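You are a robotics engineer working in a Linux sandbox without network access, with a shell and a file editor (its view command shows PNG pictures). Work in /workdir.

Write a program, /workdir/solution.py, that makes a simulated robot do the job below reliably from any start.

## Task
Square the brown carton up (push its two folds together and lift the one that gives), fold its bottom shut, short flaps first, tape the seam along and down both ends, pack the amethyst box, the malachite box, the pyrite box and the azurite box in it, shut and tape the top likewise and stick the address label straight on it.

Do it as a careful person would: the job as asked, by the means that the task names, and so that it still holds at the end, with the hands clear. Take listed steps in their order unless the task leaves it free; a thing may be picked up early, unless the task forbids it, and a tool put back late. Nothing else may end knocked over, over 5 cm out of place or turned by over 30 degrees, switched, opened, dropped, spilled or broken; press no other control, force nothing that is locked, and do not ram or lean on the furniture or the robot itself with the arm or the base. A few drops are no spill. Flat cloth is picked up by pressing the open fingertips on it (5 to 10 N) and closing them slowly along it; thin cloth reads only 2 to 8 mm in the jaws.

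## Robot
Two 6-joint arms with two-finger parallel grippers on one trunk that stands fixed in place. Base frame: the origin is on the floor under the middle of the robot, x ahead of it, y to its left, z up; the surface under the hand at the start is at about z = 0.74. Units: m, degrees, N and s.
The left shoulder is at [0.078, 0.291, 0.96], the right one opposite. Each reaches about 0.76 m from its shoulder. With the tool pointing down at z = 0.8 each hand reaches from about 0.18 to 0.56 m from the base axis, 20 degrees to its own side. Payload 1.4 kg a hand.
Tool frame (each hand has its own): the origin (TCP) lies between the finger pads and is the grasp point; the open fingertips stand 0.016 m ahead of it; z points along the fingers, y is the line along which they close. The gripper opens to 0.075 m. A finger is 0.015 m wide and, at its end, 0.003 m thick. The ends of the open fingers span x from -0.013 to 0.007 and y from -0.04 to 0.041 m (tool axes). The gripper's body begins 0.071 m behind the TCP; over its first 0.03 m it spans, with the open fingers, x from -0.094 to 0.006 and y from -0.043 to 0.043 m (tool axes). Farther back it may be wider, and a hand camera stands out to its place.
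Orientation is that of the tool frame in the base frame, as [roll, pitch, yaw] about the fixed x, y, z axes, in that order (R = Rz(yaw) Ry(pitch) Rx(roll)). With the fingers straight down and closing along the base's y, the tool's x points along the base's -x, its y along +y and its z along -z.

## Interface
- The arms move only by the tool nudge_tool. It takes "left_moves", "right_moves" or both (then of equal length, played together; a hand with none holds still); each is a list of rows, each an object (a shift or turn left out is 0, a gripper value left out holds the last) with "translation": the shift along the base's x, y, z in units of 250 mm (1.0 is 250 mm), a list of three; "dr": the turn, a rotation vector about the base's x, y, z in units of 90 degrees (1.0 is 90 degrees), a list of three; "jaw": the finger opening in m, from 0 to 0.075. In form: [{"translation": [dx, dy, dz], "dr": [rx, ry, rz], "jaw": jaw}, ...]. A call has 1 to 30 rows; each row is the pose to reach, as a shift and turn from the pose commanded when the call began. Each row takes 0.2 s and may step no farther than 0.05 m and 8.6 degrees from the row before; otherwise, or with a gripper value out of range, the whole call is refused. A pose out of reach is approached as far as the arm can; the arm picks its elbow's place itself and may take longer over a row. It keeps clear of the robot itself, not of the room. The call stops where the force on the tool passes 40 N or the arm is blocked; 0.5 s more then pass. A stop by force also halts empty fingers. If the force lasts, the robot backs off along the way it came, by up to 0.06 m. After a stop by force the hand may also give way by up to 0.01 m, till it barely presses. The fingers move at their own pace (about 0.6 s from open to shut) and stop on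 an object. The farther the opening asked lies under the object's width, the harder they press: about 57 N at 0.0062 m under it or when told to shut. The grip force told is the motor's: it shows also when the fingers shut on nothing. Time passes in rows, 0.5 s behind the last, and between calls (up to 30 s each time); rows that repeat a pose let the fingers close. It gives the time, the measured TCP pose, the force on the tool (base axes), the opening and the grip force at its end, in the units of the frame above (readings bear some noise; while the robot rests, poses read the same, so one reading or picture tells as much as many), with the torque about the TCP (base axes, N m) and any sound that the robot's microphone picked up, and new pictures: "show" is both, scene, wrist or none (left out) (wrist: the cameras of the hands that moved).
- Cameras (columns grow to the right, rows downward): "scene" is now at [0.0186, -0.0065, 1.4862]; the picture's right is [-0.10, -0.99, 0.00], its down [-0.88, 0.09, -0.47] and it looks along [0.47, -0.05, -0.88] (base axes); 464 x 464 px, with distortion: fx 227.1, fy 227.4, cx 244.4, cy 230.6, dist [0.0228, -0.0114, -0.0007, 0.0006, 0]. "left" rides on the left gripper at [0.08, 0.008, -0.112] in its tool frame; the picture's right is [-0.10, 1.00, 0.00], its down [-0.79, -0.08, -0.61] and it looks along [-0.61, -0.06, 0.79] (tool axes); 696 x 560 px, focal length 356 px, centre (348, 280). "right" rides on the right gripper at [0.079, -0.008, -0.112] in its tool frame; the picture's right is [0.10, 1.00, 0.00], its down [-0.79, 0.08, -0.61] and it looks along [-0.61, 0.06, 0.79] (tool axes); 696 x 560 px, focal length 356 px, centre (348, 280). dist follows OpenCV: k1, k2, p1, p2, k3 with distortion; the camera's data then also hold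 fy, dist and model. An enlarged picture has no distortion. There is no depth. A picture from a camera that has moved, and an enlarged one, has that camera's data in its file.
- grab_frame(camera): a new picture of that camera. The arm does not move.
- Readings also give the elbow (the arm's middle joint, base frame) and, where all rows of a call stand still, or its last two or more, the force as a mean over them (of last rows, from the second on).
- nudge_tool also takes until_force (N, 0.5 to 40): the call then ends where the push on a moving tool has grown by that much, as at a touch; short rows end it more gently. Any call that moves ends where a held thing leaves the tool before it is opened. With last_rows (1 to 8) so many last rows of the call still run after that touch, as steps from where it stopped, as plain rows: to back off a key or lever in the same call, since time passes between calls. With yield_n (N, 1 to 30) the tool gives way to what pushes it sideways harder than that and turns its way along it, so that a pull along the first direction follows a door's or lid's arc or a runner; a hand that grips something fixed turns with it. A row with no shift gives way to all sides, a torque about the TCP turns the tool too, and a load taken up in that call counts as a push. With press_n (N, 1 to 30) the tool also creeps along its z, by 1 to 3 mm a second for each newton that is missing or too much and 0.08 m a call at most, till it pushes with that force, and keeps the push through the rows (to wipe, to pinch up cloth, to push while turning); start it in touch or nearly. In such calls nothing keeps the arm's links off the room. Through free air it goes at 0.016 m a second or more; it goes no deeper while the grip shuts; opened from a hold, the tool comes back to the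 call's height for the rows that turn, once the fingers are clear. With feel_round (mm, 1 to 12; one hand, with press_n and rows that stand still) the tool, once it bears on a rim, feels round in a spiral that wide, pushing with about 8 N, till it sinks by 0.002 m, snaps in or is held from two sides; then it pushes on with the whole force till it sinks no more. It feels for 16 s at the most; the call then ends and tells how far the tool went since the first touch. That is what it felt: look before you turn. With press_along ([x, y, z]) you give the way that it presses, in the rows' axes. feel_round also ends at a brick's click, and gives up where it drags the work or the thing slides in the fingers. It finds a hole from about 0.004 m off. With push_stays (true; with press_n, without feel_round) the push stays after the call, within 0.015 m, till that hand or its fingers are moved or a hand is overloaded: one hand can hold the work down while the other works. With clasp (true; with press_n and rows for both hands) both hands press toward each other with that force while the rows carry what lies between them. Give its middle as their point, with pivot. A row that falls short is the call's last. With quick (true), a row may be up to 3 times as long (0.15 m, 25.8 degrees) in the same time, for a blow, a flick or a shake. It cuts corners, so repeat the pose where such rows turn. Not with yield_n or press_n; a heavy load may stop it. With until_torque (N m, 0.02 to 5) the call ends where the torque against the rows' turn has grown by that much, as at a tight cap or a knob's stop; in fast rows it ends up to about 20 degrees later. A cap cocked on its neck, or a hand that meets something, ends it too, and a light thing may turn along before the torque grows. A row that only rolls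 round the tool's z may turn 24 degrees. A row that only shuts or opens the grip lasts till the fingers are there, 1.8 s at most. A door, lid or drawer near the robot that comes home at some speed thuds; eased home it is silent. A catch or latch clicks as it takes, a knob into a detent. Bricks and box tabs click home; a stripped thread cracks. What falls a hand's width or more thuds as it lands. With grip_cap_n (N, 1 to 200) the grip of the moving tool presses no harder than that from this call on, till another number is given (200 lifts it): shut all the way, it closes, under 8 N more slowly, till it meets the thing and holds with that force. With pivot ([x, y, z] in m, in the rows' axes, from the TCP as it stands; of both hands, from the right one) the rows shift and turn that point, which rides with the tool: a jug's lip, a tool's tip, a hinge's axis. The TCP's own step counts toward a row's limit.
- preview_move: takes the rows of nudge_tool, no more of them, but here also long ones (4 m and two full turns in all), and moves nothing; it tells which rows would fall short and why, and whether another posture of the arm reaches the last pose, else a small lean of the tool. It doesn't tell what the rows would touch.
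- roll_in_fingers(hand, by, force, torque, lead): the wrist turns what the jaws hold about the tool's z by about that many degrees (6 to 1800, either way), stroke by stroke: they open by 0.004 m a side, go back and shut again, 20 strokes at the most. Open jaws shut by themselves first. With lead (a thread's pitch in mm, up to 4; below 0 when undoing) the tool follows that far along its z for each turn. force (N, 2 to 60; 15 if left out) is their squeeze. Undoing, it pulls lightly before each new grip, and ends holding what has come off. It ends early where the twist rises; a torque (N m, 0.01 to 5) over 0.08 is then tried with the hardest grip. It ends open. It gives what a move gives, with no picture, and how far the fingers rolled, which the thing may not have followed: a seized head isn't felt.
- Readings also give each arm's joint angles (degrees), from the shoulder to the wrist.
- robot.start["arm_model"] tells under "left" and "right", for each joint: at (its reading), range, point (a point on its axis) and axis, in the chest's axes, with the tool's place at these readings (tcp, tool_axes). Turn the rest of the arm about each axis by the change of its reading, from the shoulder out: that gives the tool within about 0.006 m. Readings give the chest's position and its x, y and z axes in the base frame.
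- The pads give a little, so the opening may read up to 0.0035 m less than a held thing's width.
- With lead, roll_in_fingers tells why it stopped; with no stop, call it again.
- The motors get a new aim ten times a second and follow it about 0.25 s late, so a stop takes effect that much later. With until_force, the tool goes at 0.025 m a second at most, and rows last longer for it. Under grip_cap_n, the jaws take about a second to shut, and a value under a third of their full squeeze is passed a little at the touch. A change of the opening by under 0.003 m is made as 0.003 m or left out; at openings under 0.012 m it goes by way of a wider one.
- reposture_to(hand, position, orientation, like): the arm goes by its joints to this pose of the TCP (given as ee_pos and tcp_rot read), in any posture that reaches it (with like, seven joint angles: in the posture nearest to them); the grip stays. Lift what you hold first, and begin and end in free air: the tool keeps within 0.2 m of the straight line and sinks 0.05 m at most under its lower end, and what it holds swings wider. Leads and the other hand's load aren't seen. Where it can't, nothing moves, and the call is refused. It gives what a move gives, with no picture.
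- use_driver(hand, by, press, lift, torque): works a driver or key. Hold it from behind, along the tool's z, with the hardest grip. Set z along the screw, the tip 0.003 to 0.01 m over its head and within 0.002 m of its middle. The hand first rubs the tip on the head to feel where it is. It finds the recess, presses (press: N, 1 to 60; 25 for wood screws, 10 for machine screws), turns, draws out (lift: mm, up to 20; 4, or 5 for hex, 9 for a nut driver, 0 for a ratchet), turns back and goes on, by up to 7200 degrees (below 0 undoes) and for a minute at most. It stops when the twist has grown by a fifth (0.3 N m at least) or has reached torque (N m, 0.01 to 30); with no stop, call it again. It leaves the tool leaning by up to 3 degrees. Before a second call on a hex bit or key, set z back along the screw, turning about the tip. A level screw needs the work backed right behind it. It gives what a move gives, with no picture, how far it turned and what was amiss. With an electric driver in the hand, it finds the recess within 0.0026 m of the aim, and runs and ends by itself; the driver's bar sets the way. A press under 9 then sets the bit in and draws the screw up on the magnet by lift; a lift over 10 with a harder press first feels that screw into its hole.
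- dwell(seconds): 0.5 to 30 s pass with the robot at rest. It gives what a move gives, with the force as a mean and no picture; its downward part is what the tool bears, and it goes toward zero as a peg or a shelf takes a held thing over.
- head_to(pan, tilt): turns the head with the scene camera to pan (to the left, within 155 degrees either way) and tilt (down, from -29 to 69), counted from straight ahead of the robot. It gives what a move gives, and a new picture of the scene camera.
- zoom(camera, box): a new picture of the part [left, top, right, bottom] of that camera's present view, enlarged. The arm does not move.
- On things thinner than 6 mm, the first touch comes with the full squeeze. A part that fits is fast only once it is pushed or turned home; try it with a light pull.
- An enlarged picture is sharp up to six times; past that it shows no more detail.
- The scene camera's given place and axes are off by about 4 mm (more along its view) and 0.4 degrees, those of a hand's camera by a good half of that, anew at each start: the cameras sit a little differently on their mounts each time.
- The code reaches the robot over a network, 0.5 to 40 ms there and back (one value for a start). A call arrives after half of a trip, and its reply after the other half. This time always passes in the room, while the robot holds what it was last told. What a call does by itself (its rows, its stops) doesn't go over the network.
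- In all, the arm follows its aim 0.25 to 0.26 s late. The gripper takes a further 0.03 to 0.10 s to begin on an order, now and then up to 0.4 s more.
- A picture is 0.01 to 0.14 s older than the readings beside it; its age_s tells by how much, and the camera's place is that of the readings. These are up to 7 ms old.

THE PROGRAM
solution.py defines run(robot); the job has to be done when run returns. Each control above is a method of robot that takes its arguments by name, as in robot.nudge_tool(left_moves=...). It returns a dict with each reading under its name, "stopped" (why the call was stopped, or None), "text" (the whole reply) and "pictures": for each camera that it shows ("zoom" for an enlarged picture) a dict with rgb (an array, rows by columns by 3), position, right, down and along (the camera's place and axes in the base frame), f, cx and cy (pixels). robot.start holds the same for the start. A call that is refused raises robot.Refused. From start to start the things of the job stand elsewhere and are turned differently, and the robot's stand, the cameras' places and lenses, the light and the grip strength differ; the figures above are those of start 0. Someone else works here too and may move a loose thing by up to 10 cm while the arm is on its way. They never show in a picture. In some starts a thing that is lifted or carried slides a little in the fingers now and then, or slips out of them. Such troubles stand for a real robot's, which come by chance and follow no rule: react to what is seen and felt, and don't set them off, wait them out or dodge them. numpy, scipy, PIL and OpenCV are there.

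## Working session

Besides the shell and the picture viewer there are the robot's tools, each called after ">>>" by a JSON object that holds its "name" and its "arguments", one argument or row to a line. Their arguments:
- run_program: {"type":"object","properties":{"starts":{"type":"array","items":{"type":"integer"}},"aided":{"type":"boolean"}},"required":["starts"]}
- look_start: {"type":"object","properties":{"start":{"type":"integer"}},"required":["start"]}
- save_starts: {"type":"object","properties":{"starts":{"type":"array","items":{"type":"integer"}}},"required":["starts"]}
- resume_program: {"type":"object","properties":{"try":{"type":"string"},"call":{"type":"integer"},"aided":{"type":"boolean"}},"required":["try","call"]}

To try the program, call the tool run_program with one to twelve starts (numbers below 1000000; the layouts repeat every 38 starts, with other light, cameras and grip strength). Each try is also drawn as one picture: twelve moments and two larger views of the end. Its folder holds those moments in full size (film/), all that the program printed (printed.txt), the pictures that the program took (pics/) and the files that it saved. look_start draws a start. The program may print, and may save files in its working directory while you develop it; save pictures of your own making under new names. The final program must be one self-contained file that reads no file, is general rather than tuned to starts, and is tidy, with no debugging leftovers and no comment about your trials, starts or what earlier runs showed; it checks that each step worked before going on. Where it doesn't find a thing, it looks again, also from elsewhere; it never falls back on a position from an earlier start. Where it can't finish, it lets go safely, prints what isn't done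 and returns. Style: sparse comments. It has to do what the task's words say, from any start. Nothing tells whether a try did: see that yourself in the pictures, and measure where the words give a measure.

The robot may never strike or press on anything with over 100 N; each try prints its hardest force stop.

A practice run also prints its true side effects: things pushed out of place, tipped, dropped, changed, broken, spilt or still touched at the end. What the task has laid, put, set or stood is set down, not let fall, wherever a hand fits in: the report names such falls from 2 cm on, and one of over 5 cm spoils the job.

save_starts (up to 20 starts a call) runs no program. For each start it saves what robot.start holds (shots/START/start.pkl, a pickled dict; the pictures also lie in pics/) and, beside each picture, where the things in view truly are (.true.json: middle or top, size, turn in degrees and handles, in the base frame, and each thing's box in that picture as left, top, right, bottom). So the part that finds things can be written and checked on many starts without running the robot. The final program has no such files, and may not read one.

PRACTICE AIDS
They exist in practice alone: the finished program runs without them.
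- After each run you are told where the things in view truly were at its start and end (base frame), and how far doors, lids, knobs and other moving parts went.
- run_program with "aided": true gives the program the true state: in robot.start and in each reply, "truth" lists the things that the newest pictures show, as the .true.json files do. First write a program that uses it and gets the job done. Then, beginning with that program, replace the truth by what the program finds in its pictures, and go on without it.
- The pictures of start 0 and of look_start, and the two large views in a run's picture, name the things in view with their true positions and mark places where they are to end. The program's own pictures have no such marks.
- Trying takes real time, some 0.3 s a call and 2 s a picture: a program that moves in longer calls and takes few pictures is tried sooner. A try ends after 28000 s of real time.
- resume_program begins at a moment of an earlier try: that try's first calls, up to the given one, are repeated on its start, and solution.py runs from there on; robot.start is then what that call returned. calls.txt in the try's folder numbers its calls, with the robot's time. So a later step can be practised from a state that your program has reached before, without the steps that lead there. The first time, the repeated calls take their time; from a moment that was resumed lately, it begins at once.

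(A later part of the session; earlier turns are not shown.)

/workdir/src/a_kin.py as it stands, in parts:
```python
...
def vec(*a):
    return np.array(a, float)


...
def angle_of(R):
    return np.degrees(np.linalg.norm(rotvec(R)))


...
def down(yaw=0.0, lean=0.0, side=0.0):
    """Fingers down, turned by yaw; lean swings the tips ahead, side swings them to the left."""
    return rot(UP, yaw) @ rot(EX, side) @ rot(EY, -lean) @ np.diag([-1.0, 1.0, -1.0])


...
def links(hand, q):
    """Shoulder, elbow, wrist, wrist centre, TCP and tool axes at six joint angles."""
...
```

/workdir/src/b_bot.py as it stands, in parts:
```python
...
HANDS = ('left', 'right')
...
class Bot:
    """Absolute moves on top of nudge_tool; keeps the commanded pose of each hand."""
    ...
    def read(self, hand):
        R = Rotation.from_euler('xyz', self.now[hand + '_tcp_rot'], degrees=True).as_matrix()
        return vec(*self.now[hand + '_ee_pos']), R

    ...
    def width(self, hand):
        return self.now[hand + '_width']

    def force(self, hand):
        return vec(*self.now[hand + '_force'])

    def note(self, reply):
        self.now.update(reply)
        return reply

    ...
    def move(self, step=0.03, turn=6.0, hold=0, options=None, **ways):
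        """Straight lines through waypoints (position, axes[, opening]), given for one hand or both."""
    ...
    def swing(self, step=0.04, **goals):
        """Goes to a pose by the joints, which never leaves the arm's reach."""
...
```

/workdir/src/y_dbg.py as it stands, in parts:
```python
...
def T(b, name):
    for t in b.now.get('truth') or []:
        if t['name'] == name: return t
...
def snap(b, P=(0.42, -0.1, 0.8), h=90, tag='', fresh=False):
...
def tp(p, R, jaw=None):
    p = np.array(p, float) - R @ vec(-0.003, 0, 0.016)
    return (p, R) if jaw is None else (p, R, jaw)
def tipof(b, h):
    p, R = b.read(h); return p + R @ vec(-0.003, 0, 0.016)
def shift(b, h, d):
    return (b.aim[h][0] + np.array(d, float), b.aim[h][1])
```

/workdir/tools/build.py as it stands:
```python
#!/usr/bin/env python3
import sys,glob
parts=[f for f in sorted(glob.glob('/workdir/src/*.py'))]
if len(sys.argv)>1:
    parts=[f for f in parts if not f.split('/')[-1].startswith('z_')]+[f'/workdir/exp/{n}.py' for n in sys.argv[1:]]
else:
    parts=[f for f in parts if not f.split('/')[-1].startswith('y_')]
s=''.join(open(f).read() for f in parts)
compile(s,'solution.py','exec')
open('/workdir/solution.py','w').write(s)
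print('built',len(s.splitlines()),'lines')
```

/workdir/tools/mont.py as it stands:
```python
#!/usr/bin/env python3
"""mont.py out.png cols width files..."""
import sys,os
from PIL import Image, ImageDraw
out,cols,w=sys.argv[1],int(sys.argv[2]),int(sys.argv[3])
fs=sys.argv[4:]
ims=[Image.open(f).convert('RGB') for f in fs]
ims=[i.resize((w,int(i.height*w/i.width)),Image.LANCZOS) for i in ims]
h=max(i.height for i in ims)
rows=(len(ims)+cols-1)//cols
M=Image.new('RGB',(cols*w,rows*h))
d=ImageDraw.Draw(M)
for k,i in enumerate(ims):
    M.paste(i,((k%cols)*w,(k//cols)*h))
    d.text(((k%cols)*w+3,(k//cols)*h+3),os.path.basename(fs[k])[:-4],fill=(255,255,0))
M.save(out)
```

```bash
cd /workdir/runs/008_start18; head -16 printed.txt | cut -c1-330; ../../tools/mont.py /tmp/m.png 2 464 pics/*zoom.png
```

```text
(array([23.9878, 53.6192, 90.0743, 17.4705, 54.0364, 30.1511]), np.float64(52.03638490795194)) (array([ -16.2084,   40.609 ,  101.0513,   42.6171,   75.6094, -106.7487]), np.float64(11.251334672054227))
[above] t=5.4 | l p=[0.4328 0.0029 0.795 ] e=[ 5.8 -2.4 12.7] a=1.8 F=[-4.8  1.9  5.8] w=0.0 | r p=[ 0.4313 -0.409   0.7883] e=[ 1.3 -2.   3.6] a=0.3 F=[ 1.  -0.9  0.2] w=0.06
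       C[0.43, -0.135, 0.742] yaw-90.0 tilt0 rightwall=2 leftwall=2 rightB=-0 leftT=0 backwall=178 leftB=0 backB=0 backT=0
stopped in row 3 (left hand): the force on the tool changed by as much as was asked; the commanded pose now lies on the row's line, as far along as the tool got
[touch] t=6.7 | l p=[0.4336 0.0032 0.7961] e=[0. 0. 0.] a=0.0 F=[0.1 0.7 0.4] w=0.0 | r p=[ 0.4305 -0.4097  0.7878] e=[ 0.5 -2.7  3.1] a=0.4 F=[0.2 0.  0.4] w=0.06 STOP stopped in row 3 (left hand): the force on the tool changed by as much as was asked; the commanded pose now lies on the row's line, as far along as the tool got
       C[0.43, -0.135, 0.742] yaw-90.0 tilt0 rightwall=2 leftwall=2 rightB=-0 leftT=0 backwall=178 leftB=0 backB=0 backT=0
[ 0.437  -0.0071  0.784 ]
7, -106.8]
right_elbow: [0.232, -0.3511, 1.17]
left joints allow a turn about the tool's z of: [150.0, -80.0]
chest position: [-0.0, 0.0, 0.9602]
chest axes: [[1.0, 0.0, 0.0], [0.0, 1.0, 0.0], [0.0, 0.0, 1.0]]
head pan, tilt: [-10.0, 57.9]
stopped in row 3 (left hand): the force on the tool changed by as much as was asked; the commanded pose now lies on the row's line, as far along as the tool got
stopped in row 9 (right hand): the force on the tool changed by as much as was asked; the commanded pose now lies on the row's line, as far along as the tool got
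[touch] t=9.0 | l p=[0.4337 0.0034 0.7962] e=[0.1 0.2 0.1] a=0.0 F=[-0.4  0.1  1.1] w=0.0 | r p=[ 0.4317 -0.41    0.7582] e=[0. 0. 0.] a=0.0 F=[0.3 0.2 0.8] w=0.06 STOP stopped in row 9 (right hand): the force on the tool changed by as much as was asked; the commanded pose now lies on the row's line, as far along as the tool got
```

View /tmp/m.png

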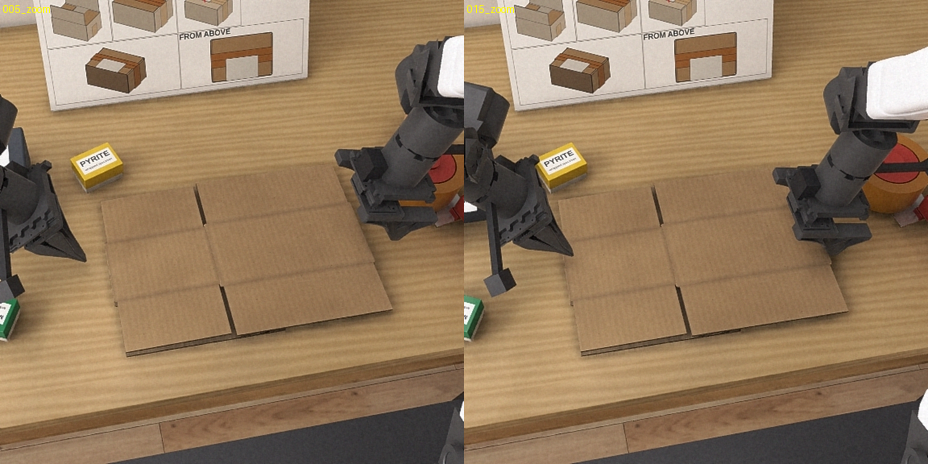

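```bash
cd /workdir; cat >> src/y_dbg.py <<'E'
def st(b, tag='', hands=HANDS):
    s = f"[{tag}] t={b.now['t']}"
    f = lambda v, k=1, d=0: '[' + ' '.join(f'{x*k:.{d}f}' for x in v) + ']'
    for h in hands:
        p, R = b.read(h)
        s += f" |{h[0]} tip{f(tipof(b,h),1000)} e{f(p-b.aim[h][0],1000)} a{angle_of(R@b.aim[h][1].T):.0f} F{f(b.force(h))} w{b.width(h)*1000:.0f}"
    if b.now.get('stopped'): s += ' STOP ' + str(b.now['stopped'])[11:70]
    print(s, '\n     ', tstate(b))
def tstate(b):
    d = {t['name'].replace('brown carton', 'C'): t for t in b.now.get('truth') or []}
    s = ''
    if 'C' in d: s += f"C{d['C']['centre']} y{d['C']['yaw']:.0f} t{d['C']['tilt']}"
    g = lambda n: f"{d[n]['now']:.0f}" if n in d else '?'
    s += ' W ' + '/'.join(g(f'C {w} wall') for w in ('left', 'right', 'back'))
    for e in ('bottom', 'top'):
        s += f' {e[0].upper()}(l/r/f/b) ' + '/'.join(g(f'C {w} {e} flap') for w in ('left', 'right', 'front', 'back'))
    return s
E
cat > exp/sq1.py <<'E'

def run(robot):
    b=Bot(robot)
    b.note(robot.head_to(pan=-10,tilt=58))
    RL=down(0,0,-40); RR=down(0,0,25)
    b.swing(left=tp((0.38,0.04,0.88),RL,0.0),right=tp((0.38,-0.35,0.88),RR,0.0))
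    b.move(left=[tp((0.38,0.04,0.77),RL)],right=[tp((0.38,-0.35,0.77),RR)])
    snap(b,(0.38,-0.15,0.78),90,'above')
    for h in HANDS:
        b.move(step=0.005,options={'until_force':5},**{h:[shift(b,h,(0,0,-0.05))]})
        st(b,'touch')
    for k in range(6):
        b.move(step=0.005,left=[shift(b,'left',(0,-0.006,0))],right=[shift(b,'right',(0,0.006,0))])
        st(b,'push')
    snap(b,(0.38,-0.15,0.78),90,'pushed')
    for k in range(4):
        b.move(step=0.005,right=[shift(b,'right',(0,0.003*k,0.015))])
        st(b,'lift')
    snap(b,(0.38,-0.15,0.78),90,'pushed')
E
tools/build.py sq1
```

```text
built 275 lines
```

>>> {"name": "run_program", "arguments": {
  "starts": [25],
  "aided": true
}}

```text
start 25: the program ran to its end; ended at 20 s after 19 calls; force stops 0; side effects: swap carton is still touched; swap carton right is still touched; swap carton back is still touched; swap carton left is still touched; picture: runs/009_start25/film.png
truly, at the start (base frame, m): brown carton middle [0.38, -0.085, 0.742], turned -90.0 degrees; amethyst box middle [0.243, 0.207, 0.757], turned -125.0 degrees; brown carton inside top [0.337, -0.085, 0.813], turned -90.0 degrees; malachite box middle [0.48, 0.277, 0.757], turned 17.0 degrees; pyrite box middle [0.351, 0.201, 0.757], turned 128.0 degrees; azurite box middle [0.358, 0.311, 0.757], turned 54.0 degrees; address label middle [0.51, 0.17, 0.815], turned -90.0 degrees; brown carton left bottom flap middle [0.3, -0.05, 0.748], turned to 0.0 degrees (shut 90.0, open 0.0); brown carton front bottom flap middle [0.296, -0.085, 0.742], turned to 0.0 degrees (shut 90.0, open 0.0); brown carton left wall middle [0.38, -0.05, 0.748], turned to 2.0 degrees (shut 90.0, open 0.0); brown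 carton left top flap middle [0.459, -0.05, 0.748], turned to 0.0 degrees (shut 90.0, open 0.0); brown carton back bottom flap middle [0.296, -0.225, 0.751], turned to 0.0 degrees (shut 90.0, open 0.0); brown carton front top flap middle [0.463, -0.085, 0.742], turned to 0.0 degrees (shut 90.0, open 0.0); brown carton back wall middle [0.38, -0.225, 0.751], turned to 178.0 degrees (shut 90.0, open 0.0); label feeder middle [0.536, 0.17, 0.777], turned -90.0 degrees; brown carton back top flap middle [0.463, -0.225, 0.751], turned to 0.0 degrees (shut 90.0, open 0.0)
truly, at the end (base frame, m): brown carton middle [0.382, -0.084, 0.758], turned -89.0 degrees; amethyst box middle [0.243, 0.207, 0.757], turned -125.0 degrees; brown carton inside top [0.34, -0.074, 0.829], turned -89.0 degrees; malachite box middle [0.48, 0.277, 0.757], turned 17.0 degrees; pyrite box middle [0.351, 0.201, 0.757], turned 128.0 degrees; azurite box middle [0.358, 0.311, 0.757], turned 54.0 degrees; address label middle [0.51, 0.17, 0.815], turned -90.0 degrees; brown carton left wall middle [0.381, -0.049, 0.759], turned to 2.0 degrees (shut 90.0, open 0.0); brown carton right wall middle [0.386, -0.257, 0.787], turned to 2.0 degrees (shut 90.0, open 0.0); brown carton left bottom flap middle [0.301, -0.05, 0.759], turned to 0.0 degrees (shut 90.0, open 0.0); brown carton right bottom flap middle [0.306, -0.259, 0.787], turned to -0.0 degrees (shut 90.0, open 0.0); brown carton back wall middle [0.385, -0.221, 0.788], turned to 178.0 degrees (shut 90.0, open 0.0); brown carton left top flap middle [0.461, -0.047, 0.759], turned to 0.0 degrees (shut 90.0, open 0.0); red tape gun middle [0.414, -0.456, 0.769], turned 10.0 degrees; brown carton front bottom flap middle [0.298, -0.086, 0.758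], turned to 0.0 degrees (shut 90.0, open 0.0); brown carton back bottom flap middle [0.302, -0.223, 0.788], turned to 0.0 degrees (shut 90.0, open 0.0)
truly, parts that move: brown carton left bottom flap turns from 90 (shut) to 0 (open) degrees: 0 at the start, 0 to 0 on the way, 0 at the end; brown carton front bottom flap turns from 90 (shut) to 0 (open) degrees: 0 at the start, 0 to 0 on the way, 0 at the end; brown carton left wall turns from 90 (shut) to 0 (open) degrees: 2 at the start, 2 to 2 on the way, 2 at the end; brown carton left top flap turns from 90 (shut) to 0 (open) degrees: 0 at the start, 0 to 0 on the way, 0 at the end; brown carton back bottom flap turns from 90 (shut) to 0 (open) degrees: 0 at the start, 0 to 0 on the way, 0 at the end; brown carton front top flap turns from 90 (shut) to 0 (open) degrees: 0 at the start, 0 to 0.2 on the way, 0.2 at the end; brown carton back wall turns from 90 (shut) to 0 (open) degrees: 178 at the start, 178 to 178 on the way, 178 at the end; brown carton back top flap turns from 90 (shut) to 0 (open) degrees: 0 at the start, 0 to 0 on the way, 0 at the end
0] w0 STOP row 8 (right hand): the force on the tool changed by as muc 
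      C[0.38, -0.085, 0.742] y-90 t0 W 2/?/178 B(l/r/f/b) 0/?/0/0 T(l/r/f/b) 0/?/0/0
[push] t=10.9 |l tip[377 33 737] e[-2 1 1] a0 F[-1 1 0] w0 |r tip[381 -346 748] e[-0 -2 -0] a0 F[1 -1 0] w0 
      C[0.38, -0.085, 0.742] y-90 t0 W 2/?/178 B(l/r/f/b) 0/?/0/0 T(l/r/f/b) 0/?/0/0
[push] t=11.8 |l tip[378 27 738] e[-1 1 1] a0 F[-1 0 1] w0 |r tip[381 -339 747] e[-1 -1 -1] a0 F[2 -0 -0] w0 
      C[0.38, -0.085, 0.742] y-90 t0 W 2/?/178 B(l/r/f/b) 0/?/0/0 T(l/r/f/b) 0/?/0/0
[push] t=12.7 |l tip[378 22 737] e[-0 1 1] a0 F[-1 1 1] w0 |r tip[383 -335 746] e[1 -3 -2] a0 F[1 -1 -1] w0 
      C[0.38, -0.083, 0.742] y-90 t0 W 2/?/178 B(l/r/f/b) 0/?/0/0 T(l/r/f/b) 0/?/0/0
[push] t=13.6 |l tip[379 20 738] e[-0 6 1] a1 F[-0 2 1] w0 |r tip[385 -335 747] e[3 -9 -2] a1 F[2 -4 -0] w0 
      C[0.38, -0.083, 0.742] y-89 t0 W 2/?/178 B(l/r/f/b) 0/?/0/0 T(l/r/f/b) 0/?/0/0
[push] t=14.5 |l tip[379 19 738] e[-0 11 1] a1 F[-2 6 5] w0 |r tip[386 -335 746] e[4 -14 -2] a3 F[1 -5 1] w0 
      C[0.381, -0.084, 0.742] y-89 t0 W 2/?/178 B(l/r/f/b) 0/?/0/0 T(l/r/f/b) 0/?/0/0
[push] t=15.4 |l tip[379 18 738] e[0 15 2] a2 F[0 9 5] w0 |r tip[387 -335 747] e[6 -20 -1] a4 F[0 -6 2] w0 
      C[0.381, -0.085, 0.742] y-89 t0 W 2/?/178 B(l/r/f/b) 0/?/0/0 T(l/r/f/b) 0/?/0/0
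[pushed] t=15.4 |l tip[379 18 738] e[0 15 2] a2 F[0 9 5] w0 |r tip[387 -335 747] e[6 -20 -1] a4 F[0 -6 2] w0 
      C[0.381, -0.085, 0.742] y-89 t0 W 2/?/178 B(l/r/f/b) 0/?/0/0 T(l/r/f/b) 0/?/0/0
[lift] t=16.5 |l tip[379 18 738] e[0 15 2] a2 F[-1 6 4] w0 |r tip[388 -335 757] e[6 -20 -6] a4 F[0 -6 -1] w0 
      C[0.382, -0.085, 0.745] y-89 t2 W 2/?/178 B(l/r/f/b) 0/?/0/0 T(l/r/f/b) 0/?/0/0
[lift] t=17.8 |l tip[379 18 738] e[0 15 2] a2 F[-2 8 4] w0 |r tip[388 -334 772] e[7 -22 -6] a5 F[1 -5 -1] w0 
      C[0.382, -0.085, 0.749] y-89 t4 W 2/?/178 B(l/r/f/b) 0/?/0/0 T(l/r/f/b) 0/?/0/0
[lift] t=19.1 |l tip[379 18 738] e[0 15 2] a2 F[-2 7 5] w0 |r tip[389 -332 788] e[7 -25 -5] a5 F[4 -6 -1] w0 
      C[0.382, -0.085, 0.754] y-89 t7 W 2/?/178 B(l/r/f/b) 0/?/0/0 T(l/r/f/b) 0/?/0/0
[lift] t=20.5 |l tip[379 18 738] e[0 15 2] a2 F[-1 7 5] w0 |r tip[390 -328 802] e[8 -30 -6] a7 F[1 -7 0] w0 
      C[0.382, -0.084, 0.758] y-89 t9 W 2/?/178 B(l/r/f/b) 0/?/0/0 T(l/r/f/b) 0/?/0/0
[pushed] t=20.5 |l tip[379 18 738] e[0 15 2] a2 F[-1 7 5] w0 |r tip[390 -328 802] e[8 -30 -6] a7 F[1 -7 0] w0 
      C[0.382, -0.084, 0.758] y-89 t9 W 2/?/178 B(l/r/f/b) 0/?/0/0 T(l/r/f/b) 0/?/0/0
```

```bash
cd /workdir; cat > exp/sq1.py <<'E'

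def run(robot):
    b=Bot(robot)
    b.note(robot.head_to(pan=-10,tilt=58))
    RL=down(0,0,-45); RR=down(0,0,35)
    b.swing(left=tp((0.38,0.04,0.88),RL,0.0),right=tp((0.38,-0.35,0.88),RR,0.0))
    b.move(left=[tp((0.38,0.04,0.77),RL)],right=[tp((0.38,-0.35,0.77),RR)])
    snap(b,(0.38,-0.15,0.78),90,'above')
    for h in HANDS:
        b.move(step=0.005,options={'until_force':5},**{h:[shift(b,h,(0,0,-0.05))]})
        st(b,'touch')
    b.move(step=0.005,left=[shift(b,'left',(0,-0.03,0))],right=[shift(b,'right',(0,0.03,0))])
    for k in range(8):
        b.move(step=0.005,left=[shift(b,'left',(0,-0.007,0))],right=[shift(b,'right',(0,0.007,0))])
        st(b,'push')
        if T(b,'brown carton left wall')['now']>10: break
    snap(b,(0.38,-0.15,0.78),90,'pushed')
    for k in range(4):
        b.move(step=0.005,right=[shift(b,'right',(0,0.003*k,0.015))])
        st(b,'lift')
    snap(b,(0.38,-0.15,0.78),90,'pushed')
    robot.zoom(camera='scene',box=[0,0,40,40])
E
tools/build.py sq1
```

```text
built 278 lines
```

>>> {"name": "run_program", "arguments": {
  "starts": [25],
  "aided": true
}}

```text
start 25: the program ran to its end; ended at 22 s after 23 calls; force stops 0; side effects: none; picture: runs/010_start25/film.png
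truly, at the start (base frame, m): brown carton middle [0.38, -0.085, 0.742], turned -90.0 degrees; amethyst box middle [0.243, 0.207, 0.757], turned -125.0 degrees; brown carton inside top [0.337, -0.085, 0.813], turned -90.0 degrees; malachite box middle [0.48, 0.277, 0.757], turned 17.0 degrees; pyrite box middle [0.351, 0.201, 0.757], turned 128.0 degrees; azurite box middle [0.358, 0.311, 0.757], turned 54.0 degrees; address label middle [0.51, 0.17, 0.815], turned -90.0 degrees; brown carton left bottom flap middle [0.3, -0.05, 0.748], turned to 0.0 degrees (shut 90.0, open 0.0); brown carton front bottom flap middle [0.296, -0.085, 0.742], turned to 0.0 degrees (shut 90.0, open 0.0); brown carton left wall middle [0.38, -0.05, 0.748], turned to 2.0 degrees (shut 90.0, open 0.0); brown carton left top flap middle [0.459, -0.05, 0.748], turned to 0.0 degrees (shut 90.0, open 0.0); brown carton back bottom flap middle [0.296, -0.225, 0.751], turned to 0.0 degrees (shut 90.0, open 0.0); brown carton front top flap middle [0.463, -0.085, 0.742], turned to 0.0 degrees (shut 90.0, open 0.0); brown carton back wall middle [0.38, -0.225, 0.751], turned to 178.0 degrees (shut 90.0, open 0.0); label feeder middle [0.536, 0.17, 0.777], turned -90.0 degrees; brown carton back top flap middle [0.463, -0.225, 0.751], turned to 0.0 degrees (shut 90.0, open 0.0)
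truly, at the end (base frame, m): brown carton middle [0.38, -0.085, 0.742], turned -90.0 degrees; amethyst box middle [0.243, 0.207, 0.757], turned -125.0 degrees; brown carton inside top [0.337, -0.085, 0.813], turned -90.0 degrees; malachite box middle [0.48, 0.277, 0.757], turned 17.0 degrees; pyrite box middle [0.351, 0.201, 0.757], turned 128.0 degrees; azurite box middle [0.358, 0.311, 0.757], turned 54.0 degrees; address label middle [0.51, 0.17, 0.815], turned -90.0 degrees; brown carton left wall middle [0.38, -0.05, 0.748], turned to 2.0 degrees (shut 90.0, open 0.0); brown carton back wall middle [0.38, -0.225, 0.751], turned to 178.0 degrees (shut 90.0, open 0.0); brown carton left bottom flap middle [0.3, -0.05, 0.748], turned to 0.0 degrees (shut 90.0, open 0.0); brown carton left top flap middle [0.459, -0.05, 0.748], turned to 0.0 degrees (shut 90.0, open 0.0); brown carton front bottom flap middle [0.296, -0.085, 0.742], turned to 0.0 degrees (shut 90.0, open 0.0); brown carton front top flap middle [0.463, -0.085, 0.742], turned to 0.0 degrees (shut 90.0, open 0.0); brown carton right bottom flap middle [0.3, -0.26, 0.744], turned to -0.0 degrees (shut 90.0, open 0.0); brown carton back bottom flap middle [0.296, -0.225, 0.751], turned to 0.0 degrees (shut 90.0, open 0.0); brown carton back top flap middle [0.463, -0.225, 0.751], turned to 0.0 degrees (shut 90.0, open 0.0)
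truly, parts that move: brown carton left bottom flap turns from 90 (shut) to 0 (open) degrees: 0 at the start, 0 to 0 on the way, 0 at the end; brown carton front bottom flap turns from 90 (shut) to 0 (open) degrees: 0 at the start, 0 to 0 on the way, 0 at the end; brown carton left wall turns from 90 (shut) to 0 (open) degrees: 2 at the start, 2 to 2 on the way, 2 at the end; brown carton left top flap turns from 90 (shut) to 0 (open) degrees: 0 at the start, 0 to 0 on the way, 0 at the end; brown carton back bottom flap turns from 90 (shut) to 0 (open) degrees: 0 at the start, 0 to 0 on the way, 0 at the end; brown carton front top flap turns from 90 (shut) to 0 (open) degrees: 0 at the start, 0 to 0 on the way, 0 at the end; brown carton back wall turns from 90 (shut) to 0 (open) degrees: 178 at the start, 178 to 178 on the way, 178 at the end; brown carton back top flap turns from 90 (shut) to 0 (open) degrees: 0 at the start, 0 to 0 on the way, 0 at the end
0 F[-1 1 0] w0 |r tip[380 -309 757] e[-1 -4 -3] a1 F[0 -1 -1] w0 
      C[0.38, -0.085, 0.742] y-90 t0 W 2/?/178 B(l/r/f/b) 0/?/0/0 T(l/r/f/b) 0/?/0/0
[push] t=12.5 |l tip[383 -13 770] e[-1 1 1] a0 F[-1 0 -0] w0 |r tip[380 -303 757] e[-1 -5 -4] a1 F[-0 0 0] w0 
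      C[0.38, -0.085, 0.742] y-90 t0 W 2/?/178 B(l/r/f/b) 0/?/0/0 T(l/r/f/b) 0/?/0/0
[push] t=13.4 |l tip[383 -20 771] e[-1 1 2] a0 F[-1 0 1] w0 |r tip[381 -295 757] e[-1 -4 -3] a1 F[0 0 1] w0 
      C[0.38, -0.085, 0.742] y-90 t0 W 2/?/178 B(l/r/f/b) 0/?/0/0 T(l/r/f/b) 0/?/0/0
[push] t=14.3 |l tip[383 -27 770] e[-1 1 2] a0 F[-4 1 1] w0 |r tip[380 -288 756] e[-1 -4 -4] a1 F[2 -0 0] w0 
      C[0.38, -0.085, 0.742] y-90 t0 W 2/?/178 B(l/r/f/b) 0/?/0/0 T(l/r/f/b) 0/?/0/0
[push] t=15.2 |l tip[383 -33 771] e[-1 1 2] a0 F[2 1 -1] w0 |r tip[381 -282 757] e[-0 -5 -4] a1 F[-0 -1 -2] w0 
      C[0.38, -0.085, 0.742] y-90 t0 W 2/?/178 B(l/r/f/b) 0/?/0/0 T(l/r/f/b) 0/?/0/0
[push] t=16.2 |l tip[383 -40 771] e[-1 1 2] a0 F[-2 0 0] w0 |r tip[380 -275 757] e[-1 -5 -3] a1 F[0 -1 -1] w0 
      C[0.38, -0.085, 0.742] y-90 t0 W 2/?/178 B(l/r/f/b) 0/?/0/0 T(l/r/f/b) 0/?/0/0
[push] t=17.1 |l tip[384 -47 771] e[0 1 2] a0 F[-2 1 1] w0 |r tip[381 -267 757] e[-1 -4 -3] a1 F[3 -2 -1] w0 
      C[0.38, -0.085, 0.742] y-90 t0 W 2/?/178 B(l/r/f/b) 0/?/0/0 T(l/r/f/b) 0/?/0/0
[pushed] t=17.1 |l tip[384 -47 771] e[0 1 2] a0 F[-2 1 1] w0 |r tip[381 -267 757] e[-1 -4 -3] a1 F[3 -2 -1] w0 
      C[0.38, -0.085, 0.742] y-90 t0 W 2/?/178 B(l/r/f/b) 0/?/0/0 T(l/r/f/b) 0/?/0/0
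[lift] t=18.2 |l tip[384 -47 771] e[0 1 3] a0 F[-1 1 0] w0 |r tip[380 -267 770] e[-2 -4 -5] a1 F[-0 -1 -1] w0 
      C[0.38, -0.085, 0.742] y-90 t0 W 2/?/178 B(l/r/f/b) 0/?/0/0 T(l/r/f/b) 0/?/0/0
[lift] t=19.5 |l tip[384 -47 771] e[0 1 3] a0 F[0 1 0] w0 |r tip[380 -264 785] e[-1 -4 -5] a1 F[0 0 -1] w0 
      C[0.38, -0.085, 0.742] y-90 t0 W 2/?/178 B(l/r/f/b) 0/?/0/0 T(l/r/f/b) 0/?/0/0
[lift] t=20.8 |l tip[384 -48 771] e[-0 1 3] a0 F[-1 1 0] w0 |r tip[379 -260 800] e[-3 -6 -5] a1 F[0 -1 -3] w0 
      C[0.38, -0.085, 0.742] y-90 t0 W 2/?/178 B(l/r/f/b) 0/?/0/0 T(l/r/f/b) 0/?/0/0
[lift] t=22.1 |l tip[384 -48 771] e[-0 1 3] a0 F[-0 1 0] w0 |r tip[380 -249 816] e[-2 -4 -5] a1 F[0 -1 -0] w0 
      C[0.38, -0.085, 0.742] y-90 t0 W 2/?/178 B(l/r/f/b) 0/?/0/0 T(l/r/f/b) 0/?/0/0
[pushed] t=22.1 |l tip[384 -48 771] e[-0 1 3] a0 F[-0 1 0] w0 |r tip[380 -249 816] e[-2 -4 -5] a1 F[0 -1 -0] w0 
      C[0.38, -0.085, 0.742] y-90 t0 W 2/?/178 B(l/r/f/b) 0/?/0/0 T(l/r/f/b) 0/?/0/0
```

```bash
cd /workdir; cat > tools/last.sh <<'E'
#!/bin/bash
# prints the newest run folder
ls -dt /workdir/runs/*/ | head -${1:-1} | tail -1
E
chmod +x tools/last.sh; cd $(tools/last.sh); head -18 printed.txt; ../../tools/mont.py /tmp/m.png 3 464 $(ls pics/*zoom.png | head -3)
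```

```text
[above] t=5.2 |l tip[382 39 772] e[2 -1 2] a0 F[-2 1 2] w0 |r tip[381 -352 772] e[2 -2 2] a1 F[0 -0 1] w0 
      C[0.38, -0.085, 0.742] y-90 t0 W 2/?/178 B(l/r/f/b) 0/?/0/0 T(l/r/f/b) 0/?/0/0
[touch] t=6.3 |l tip[384 38 769] e[0 0 0] a0 F[-2 -0 2] w0 |r tip[382 -352 772] e[2 -2 2] a1 F[0 -0 0] w0 STOP row 3 (left hand): the force on the tool changed by as much 
      C[0.38, -0.085, 0.742] y-90 t0 W 2/?/178 B(l/r/f/b) 0/?/0/0 T(l/r/f/b) 0/?/0/0
[touch] t=8.1 |l tip[384 37 769] e[-0 -1 0] a0 F[1 0 1] w0 |r tip[382 -349 760] e[0 0 0] a0 F[0 -1 -0] w0 STOP row 6 (right hand): the force on the tool changed by as muc 
      C[0.38, -0.085, 0.742] y-90 t0 W 2/?/178 B(l/r/f/b) 0/?/0/0 T(l/r/f/b) 0/?/0/0
[push] t=10.7 |l tip[384 1 770] e[-0 1 2] a0 F[-2 1 1] w0 |r tip[380 -315 756] e[-1 -3 -4] a1 F[0 -1 0] w0 
      C[0.38, -0.085, 0.742] y-90 t0 W 2/?/178 B(l/r/f/b) 0/?/0/0 T(l/r/f/b) 0/?/0/0
[push] t=11.6 |l tip[384 -6 771] e[-0 0 2] a0 F[-1 1 0] w0 |r tip[380 -309 757] e[-1 -4 -3] a1 F[0 -1 -1] w0 
      C[0.38, -0.085, 0.742] y-90 t0 W 2/?/178 B(l/r/f/b) 0/?/0/0 T(l/r/f/b) 0/?/0/0
[push] t=12.5 |l tip[383 -13 770] e[-1 1 1] a0 F[-1 0 -0] w0 |r tip[380 -303 757] e[-1 -5 -4] a1 F[-0 0 0] w0 
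      C[0.38, -0.085, 0.742] y-90 t0 W 2/?/178 B(l/r/f/b) 0/?/0/0 T(l/r/f/b) 0/?/0/0
[push] t=13.4 |l tip[383 -20 771] e[-1 1 2] a0 F[-1 0 1] w0 |r tip[381 -295 757] e[-1 -4 -3] a1 F[0 0 1] w0 
      C[0.38, -0.085, 0.742] y-90 t0 W 2/?/178 B(l/r/f/b) 0/?/0/0 T(l/r/f/b) 0/?/0/0
[push] t=14.3 |l tip[383 -27 770] e[-1 1 2] a0 F[-4 1 1] w0 |r tip[380 -288 756] e[-1 -4 -4] a1 F[2 -0 0] w0 
      C[0.38, -0.085, 0.742] y-90 t0 W 2/?/178 B(l/r/f/b) 0/?/0/0 T(l/r/f/b) 0/?/0/0
[push] t=15.2 |l tip[383 -33 771] e[-1 1 2] a0 F[2 1 -1] w0 |r tip[381 -282 757] e[-0 -5 -4] a1 F[-0 -1 -2] w0 
      C[0.38, -0.085, 0.742] y-90 t0 W 2/?/178 B(l/r/f/b) 0/?/0/0 T(l/r/f/b) 0/?/0/0
```

View /tmp/m.png

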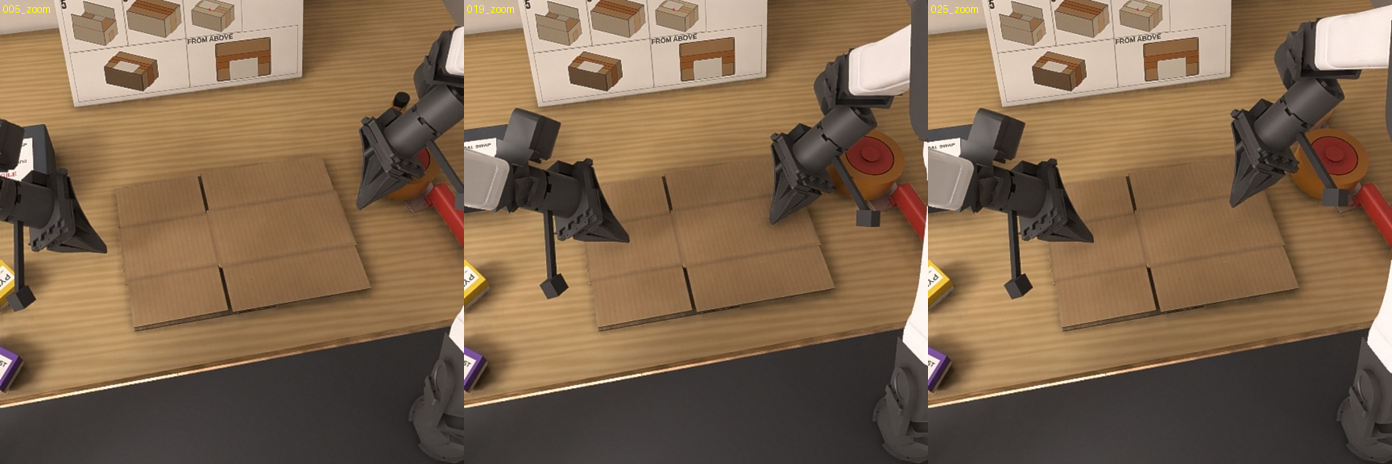

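```bash
cd /workdir; cat >> src/y_dbg.py <<'E'
import builtins
def print(*a, **k):
    with open('log.txt', 'a') as f: builtins.print(*a, file=f, **k)
E
cat > tools/show.sh <<'E'
#!/bin/bash
# show.sh [cols] [width] [first] [count]: log + montage of zooms of the newest run
d=${RUN:-$(/workdir/tools/last.sh)}; cd $d; echo $d; [ -z "$NOLOG" ] && cat log.txt 2>/dev/null | tail -${TAIL:-200}; cat printed.txt | tail -20
f=($(ls pics/*zoom.png 2>/dev/null)); f=("${f[@]:${3:-0}:${4:-24}}")
[ ${#f[@]} -gt 0 ] && /workdir/tools/mont.py /tmp/m.png ${1:-4} ${2:-400} "${f[@]}"
E
chmod +x tools/show.sh
cat > exp/sq1.py <<'E'

def run(robot):
    b=Bot(robot)
    b.note(robot.head_to(pan=-10,tilt=58))
    RL=down(0,0,-45); RR=down(0,0,35)
    b.swing(left=tp((0.38,0.04,0.88),RL,0.0),right=tp((0.38,-0.35,0.88),RR,0.0))
    b.move(left=[tp((0.38,0.04,0.77),RL)],right=[tp((0.38,-0.35,0.77),RR)])
    snap(b,(0.38,-0.15,0.78),90,'above')
    b.move(step=0.01,left=[tp((0.38,0.04,0.732),RL)],right=[tp((0.38,-0.35,0.738),RR)])
    st(b,'touch')
    b.move(step=0.005,left=[shift(b,'left',(0,-0.03,0))],right=[shift(b,'right',(0,0.03,0))])
    for k in range(8):
        b.move(step=0.005,left=[shift(b,'left',(0,-0.007,0))],right=[shift(b,'right',(0,0.007,0))])
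        st(b,'push')
        if T(b,'brown carton left wall')['now']>10: break
    snap(b,(0.38,-0.15,0.78),90,'pushed')
    for k in range(4):
        b.move(step=0.005,right=[shift(b,'right',(0,0.003*k,0.015))])
        st(b,'lift')
    snap(b,(0.38,-0.15,0.78),90,'pushed')
E
tools/build.py sq1
```

```text
built 279 lines
```

>>> {"name": "run_program", "arguments": {
  "starts": [25],
  "aided": true
}}

```text
start 25: the program ran to its end; ended at 21 s after 21 calls; force stops 1, the hardest at 40 N; side effects: none; picture: runs/011_start25/film.png
truly, at the start (base frame, m): brown carton middle [0.38, -0.085, 0.742], turned -90.0 degrees; amethyst box middle [0.243, 0.207, 0.757], turned -125.0 degrees; brown carton inside top [0.337, -0.085, 0.813], turned -90.0 degrees; malachite box middle [0.48, 0.277, 0.757], turned 17.0 degrees; pyrite box middle [0.351, 0.201, 0.757], turned 128.0 degrees; azurite box middle [0.358, 0.311, 0.757], turned 54.0 degrees; address label middle [0.51, 0.17, 0.815], turned -90.0 degrees; brown carton left bottom flap middle [0.3, -0.05, 0.748], turned to 0.0 degrees (shut 90.0, open 0.0); brown carton front bottom flap middle [0.296, -0.085, 0.742], turned to 0.0 degrees (shut 90.0, open 0.0); brown carton left wall middle [0.38, -0.05, 0.748], turned to 2.0 degrees (shut 90.0, open 0.0); brown carton left top flap middle [0.459, -0.05, 0.748], turned to 0.0 degrees (shut 90.0, open 0.0); brown carton back bottom flap middle [0.296, -0.225, 0.751], turned to 0.0 degrees (shut 90.0, open 0.0); brown carton front top flap middle [0.463, -0.085, 0.742], turned to 0.0 degrees (shut 90.0, open 0.0); brown carton back wall middle [0.38, -0.225, 0.751], turned to 178.0 degrees (shut 90.0, open 0.0); label feeder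 middle [0.536, 0.17, 0.777], turned -90.0 degrees; brown carton back top flap middle [0.463, -0.225, 0.751], turned to 0.0 degrees (shut 90.0, open 0.0)
truly, at the end (base frame, m): brown carton middle [0.385, -0.132, 0.742], turned -91.0 degrees; amethyst box middle [0.243, 0.207, 0.757], turned -125.0 degrees; brown carton inside top [0.342, -0.131, 0.814], turned -91.0 degrees; malachite box middle [0.48, 0.277, 0.757], turned 17.0 degrees; pyrite box middle [0.351, 0.201, 0.757], turned 128.0 degrees; azurite box middle [0.358, 0.311, 0.757], turned 54.0 degrees; address label middle [0.51, 0.17, 0.815], turned -90.0 degrees; brown carton back wall middle [0.382, -0.272, 0.751], turned to 178.0 degrees (shut 90.0, open 0.0); brown carton left wall middle [0.385, -0.097, 0.748], turned to 2.0 degrees (shut 90.0, open 0.0); brown carton back top flap middle [0.466, -0.273, 0.751], turned to 0.0 degrees (shut 90.0, open 0.0); brown carton back bottom flap middle [0.299, -0.27, 0.751], turned to 0.0 degrees (shut 90.0, open 0.0); brown carton left bottom flap middle [0.305, -0.095, 0.748], turned to 0.0 degrees (shut 90.0, open 0.0); brown carton left top flap middle [0.465, -0.098, 0.748], turned to 0.0 degrees (shut 90.0, open 0.0); brown carton front bottom flap middle [0.301, -0.13, 0.742], turned to -0.0 degrees (shut 90.0, open 0.0); brown carton front top flap middle [0.468, -0.133, 0.742], turned to -0.0 degrees (shut 90.0, open 0.0); red tape gun middle [0.418, -0.449, 0.769], turned 9.0 degrees
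truly, parts that move: brown carton left bottom flap turns from 90 (shut) to 0 (open) degrees: 0 at the start, 0 to 0 on the way, 0 at the end; brown carton front bottom flap turns from 90 (shut) to 0 (open) degrees: 0 at the start, 0 to 0 on the way, -0 at the end; brown carton left wall turns from 90 (shut) to 0 (open) degrees: 2 at the start, 2 to 2 on the way, 2 at the end; brown carton left top flap turns from 90 (shut) to 0 (open) degrees: 0 at the start, 0 to 0 on the way, 0 at the end; brown carton back bottom flap turns from 90 (shut) to 0 (open) degrees: 0 at the start, 0 to 0 on the way, 0 at the end; brown carton front top flap turns from 90 (shut) to 0 (open) degrees: 0 at the start, 0 to 0 on the way, -0 at the end; brown carton back wall turns from 90 (shut) to 0 (open) degrees: 178 at the start, 178 to 178 on the way, 178 at the end; brown carton back top flap turns from 90 (shut) to 0 (open) degrees: 0 at the start, 0 to 0 on the way, 0 at the end
```

```bash
/workdir/tools/show.sh 3 464
```

```text
/workdir/runs/011_start25/
[above] t=5.1 |l tip[382 39 772] e[2 -1 2] a0 F[1 0 1] w0 |r tip[381 -352 772] e[1 -2 2] a0 F[0 -1 0] w0 
      C[0.38, -0.085, 0.742] y-90 t0 W 2/?/178 B(l/r/f/b) 0/?/0/0 T(l/r/f/b) 0/?/0/0
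[touch] t=6.5 |l tip[389 32 762] e[9 -8 29] a4 F[-12 4 17] w0 |r tip[382 -345 753] e[2 4 15] a2 F[-1 1 6] w0 
      C[0.38, -0.085, 0.742] y-90 t0 W 2/?/178 B(l/r/f/b) 0/?/0/0 T(l/r/f/b) 0/?/0/0
[push] t=9.1 |l tip[383 9 736] e[3 6 4] a1 F[-1 4 3] w0 |r tip[391 -319 747] e[11 -6 9] a2 F[2 -4 4] w0 
      C[0.378, -0.092, 0.745] y-89 t2 W 2/?/178 B(l/r/f/b) 0/?/0/0 T(l/r/f/b) 0/?/0/0
[push] t=10.0 |l tip[383 8 736] e[3 12 4] a2 F[-3 8 5] w0 |r tip[390 -313 747] e[10 -7 9] a2 F[1 -2 4] w0 
      C[0.378, -0.092, 0.745] y-89 t2 W 2/?/178 B(l/r/f/b) 0/?/0/0 T(l/r/f/b) 0/?/0/0
[push] t=10.9 |l tip[384 6 736] e[4 17 4] a2 F[-2 8 6] w0 |r tip[390 -307 747] e[9 -8 9] a2 F[-0 -2 3] w0 
      C[0.379, -0.094, 0.745] y-89 t2 W 2/?/178 B(l/r/f/b) 0/?/0/0 T(l/r/f/b) 0/?/0/0
[push] t=11.8 |l tip[384 4 736] e[4 22 4] a3 F[-2 12 9] w0 |r tip[389 -300 747] e[8 -8 9] a2 F[2 -3 5] w0 
      C[0.379, -0.095, 0.745] y-90 t2 W 2/?/178 B(l/r/f/b) 0/?/0/0 T(l/r/f/b) 0/?/0/0
[push] t=12.8 |l tip[385 2 736] e[5 26 4] a4 F[-2 14 8] w0 |r tip[388 -294 747] e[8 -9 9] a2 F[2 -4 5] w0 
      C[0.38, -0.097, 0.746] y-90 t2 W 2/?/178 B(l/r/f/b) 0/?/0/0 T(l/r/f/b) 0/?/0/0
[push] t=13.7 |l tip[386 -1 736] e[6 30 5] a5 F[-2 15 10] w0 |r tip[387 -287 748] e[7 -9 10] a1 F[-2 -4 6] w0 
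      C[0.381, -0.1, 0.746] y-90 t2 W 2/?/178 B(l/r/f/b) 0/?/0/0 T(l/r/f/b) 0/?/0/0
[push] t=14.6 |l tip[388 -5 736] e[7 33 5] a5 F[-3 16 10] w0 |r tip[387 -281 748] e[7 -10 10] a1 F[1 -4 5] w0 
      C[0.382, -0.105, 0.746] y-90 t2 W 2/?/178 B(l/r/f/b) 0/?/0/0 T(l/r/f/b) 0/?/0/0
[push] t=15.5 |l tip[389 -10 736] e[9 35 5] a5 F[-2 17 12] w0 |r tip[387 -274 749] e[7 -10 11] a1 F[-0 -5 7] w0 
      C[0.384, -0.109, 0.746] y-91 t2 W 2/?/178 B(l/r/f/b) 0/?/0/0 T(l/r/f/b) 0/?/0/0
[pushed] t=15.5 |l tip[389 -10 736] e[9 35 5] a5 F[-2 17 12] w0 |r tip[387 -274 749] e[7 -10 11] a1 F[-0 -5 7] w0 
      C[0.384, -0.109, 0.746] y-91 t2 W 2/?/178 B(l/r/f/b) 0/?/0/0 T(l/r/f/b) 0/?/0/0
[lift] t=16.8 |l tip[392 -20 740] e[11 25 8] a4 F[3 0 0] w0 |r tip[384 -275 753] e[0 0 0] a0 F[-0 -1 1] w0 STOP row 3 (left hand): the force on the tool passed its limit a 
      C[0.385, -0.132, 0.742] y-91 t0 W 2/?/178 B(l/r/f/b) 0/?/-0/0 T(l/r/f/b) 0/?/-0/0
[lift] t=18.1 |l tip[392 -19 739] e[12 26 8] a4 F[-1 0 0] w0 |r tip[384 -270 763] e[-0 2 -6] a1 F[1 -1 0] w0 
      C[0.385, -0.132, 0.742] y-91 t0 W 2/?/178 B(l/r/f/b) 0/?/-0/0 T(l/r/f/b) 0/?/-0/0
[lift] t=19.4 |l tip[392 -19 739] e[12 26 8] a4 F[-1 0 0] w0 |r tip[385 -265 777] e[0 1 -6] a1 F[2 -2 -1] w0 
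      C[0.385, -0.132, 0.742] y-91 t0 W 2/?/178 B(l/r/f/b) 0/?/-0/0 T(l/r/f/b) 0/?/-0/0
[lift] t=20.7 |l tip[392 -19 739] e[12 26 8] a4 F[1 0 1] w0 |r tip[384 -255 794] e[-1 2 -5] a0 F[1 -0 -1] w0 
      C[0.385, -0.132, 0.742] y-91 t0 W 2/?/178 B(l/r/f/b) 0/?/-0/0 T(l/r/f/b) 0/?/-0/0
[pushed] t=20.7 |l tip[392 -19 739] e[12 26 8] a4 F[1 0 1] w0 |r tip[384 -255 794] e[-1 2 -5] a0 F[1 -0 -1] w0 
      C[0.385, -0.132, 0.742] y-91 t0 W 2/?/178 B(l/r/f/b) 0/?/-0/0 T(l/r/f/b) 0/?/-0/0
```

View /tmp/m.png

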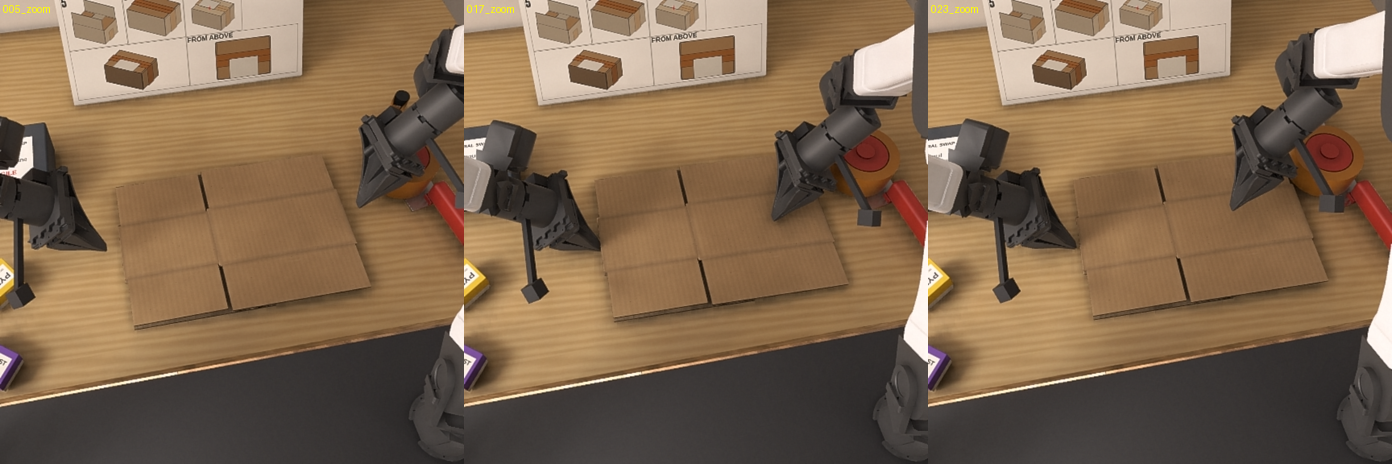

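```bash
cd /workdir; cat > /tmp/t.py <<'E'
import sys; sys.path.insert(0,'/workdir/src')
from a_kin import *
import pickle
D=pickle.load(open('/workdir/runs/007_start18/shape.pkl','rb'))
def pr(p,P):
    d=np.array(P)-p['position']; z=d@p['along']
    return np.array([p['cx']+p['f']*(d@p['right'])/z, p['cy']+p['f']*(d@p['down'])/z])
ims=[]
for k in (0,1,2,4):
    z,(p,R),q=D[k]
    im=cv2.resize(np.clip(z['rgb']*1.6,0,255).astype(np.uint8),None,fx=2,fy=2,interpolation=cv2.INTER_CUBIC)
    def line(a,b,c): cv2.line(im,tuple((2*pr(z,p+R@a)).astype(int)),tuple((2*pr(z,p+R@b)).astype(int)),c,1,cv2.LINE_AA)
    def box(lo,hi,c):
        for i in range(3):
            for u in (0,1):
                for v in (0,1):
                    a=np.array(lo,float);j,l=[m for m in range(3) if m!=i]
                    a[j]=(lo,hi)[u][j];a[l]=(lo,hi)[v][l];b=a.copy();b[i]=hi[i];line(a,b,c)
    box((-0.094,-0.043,-0.101),(0.006,0.043,-0.071),(255,0,0))
    line(vec(-0.044,0,-0.24),vec(-0.044,0,0),(0,255,0))
    line(vec(0,0,-0.05),vec(0,0,0.016),(0,255,255))
    w=0.04 if k<2 else 0.003
    box((-0.013,-w,0.0159),(0.007,w,0.016),(0,0,255))
    box((0.067,-0.02,-0.125),(0.092,0.005,-0.1),(255,0,255))
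    L=links('right',q)
    for P in L[1:4]: cv2.circle(im,tuple((2*pr(z,P)).astype(int)),4,(255,255,0),-1)
    ims.append(im[100:830,130:928])
cv2.imwrite('/tmp/m.png',np.vstack([np.hstack(ims[:2]),np.hstack(ims[2:])])[...,::-1])
E
python3 /tmp/t.py
```

```text
(no output)
```

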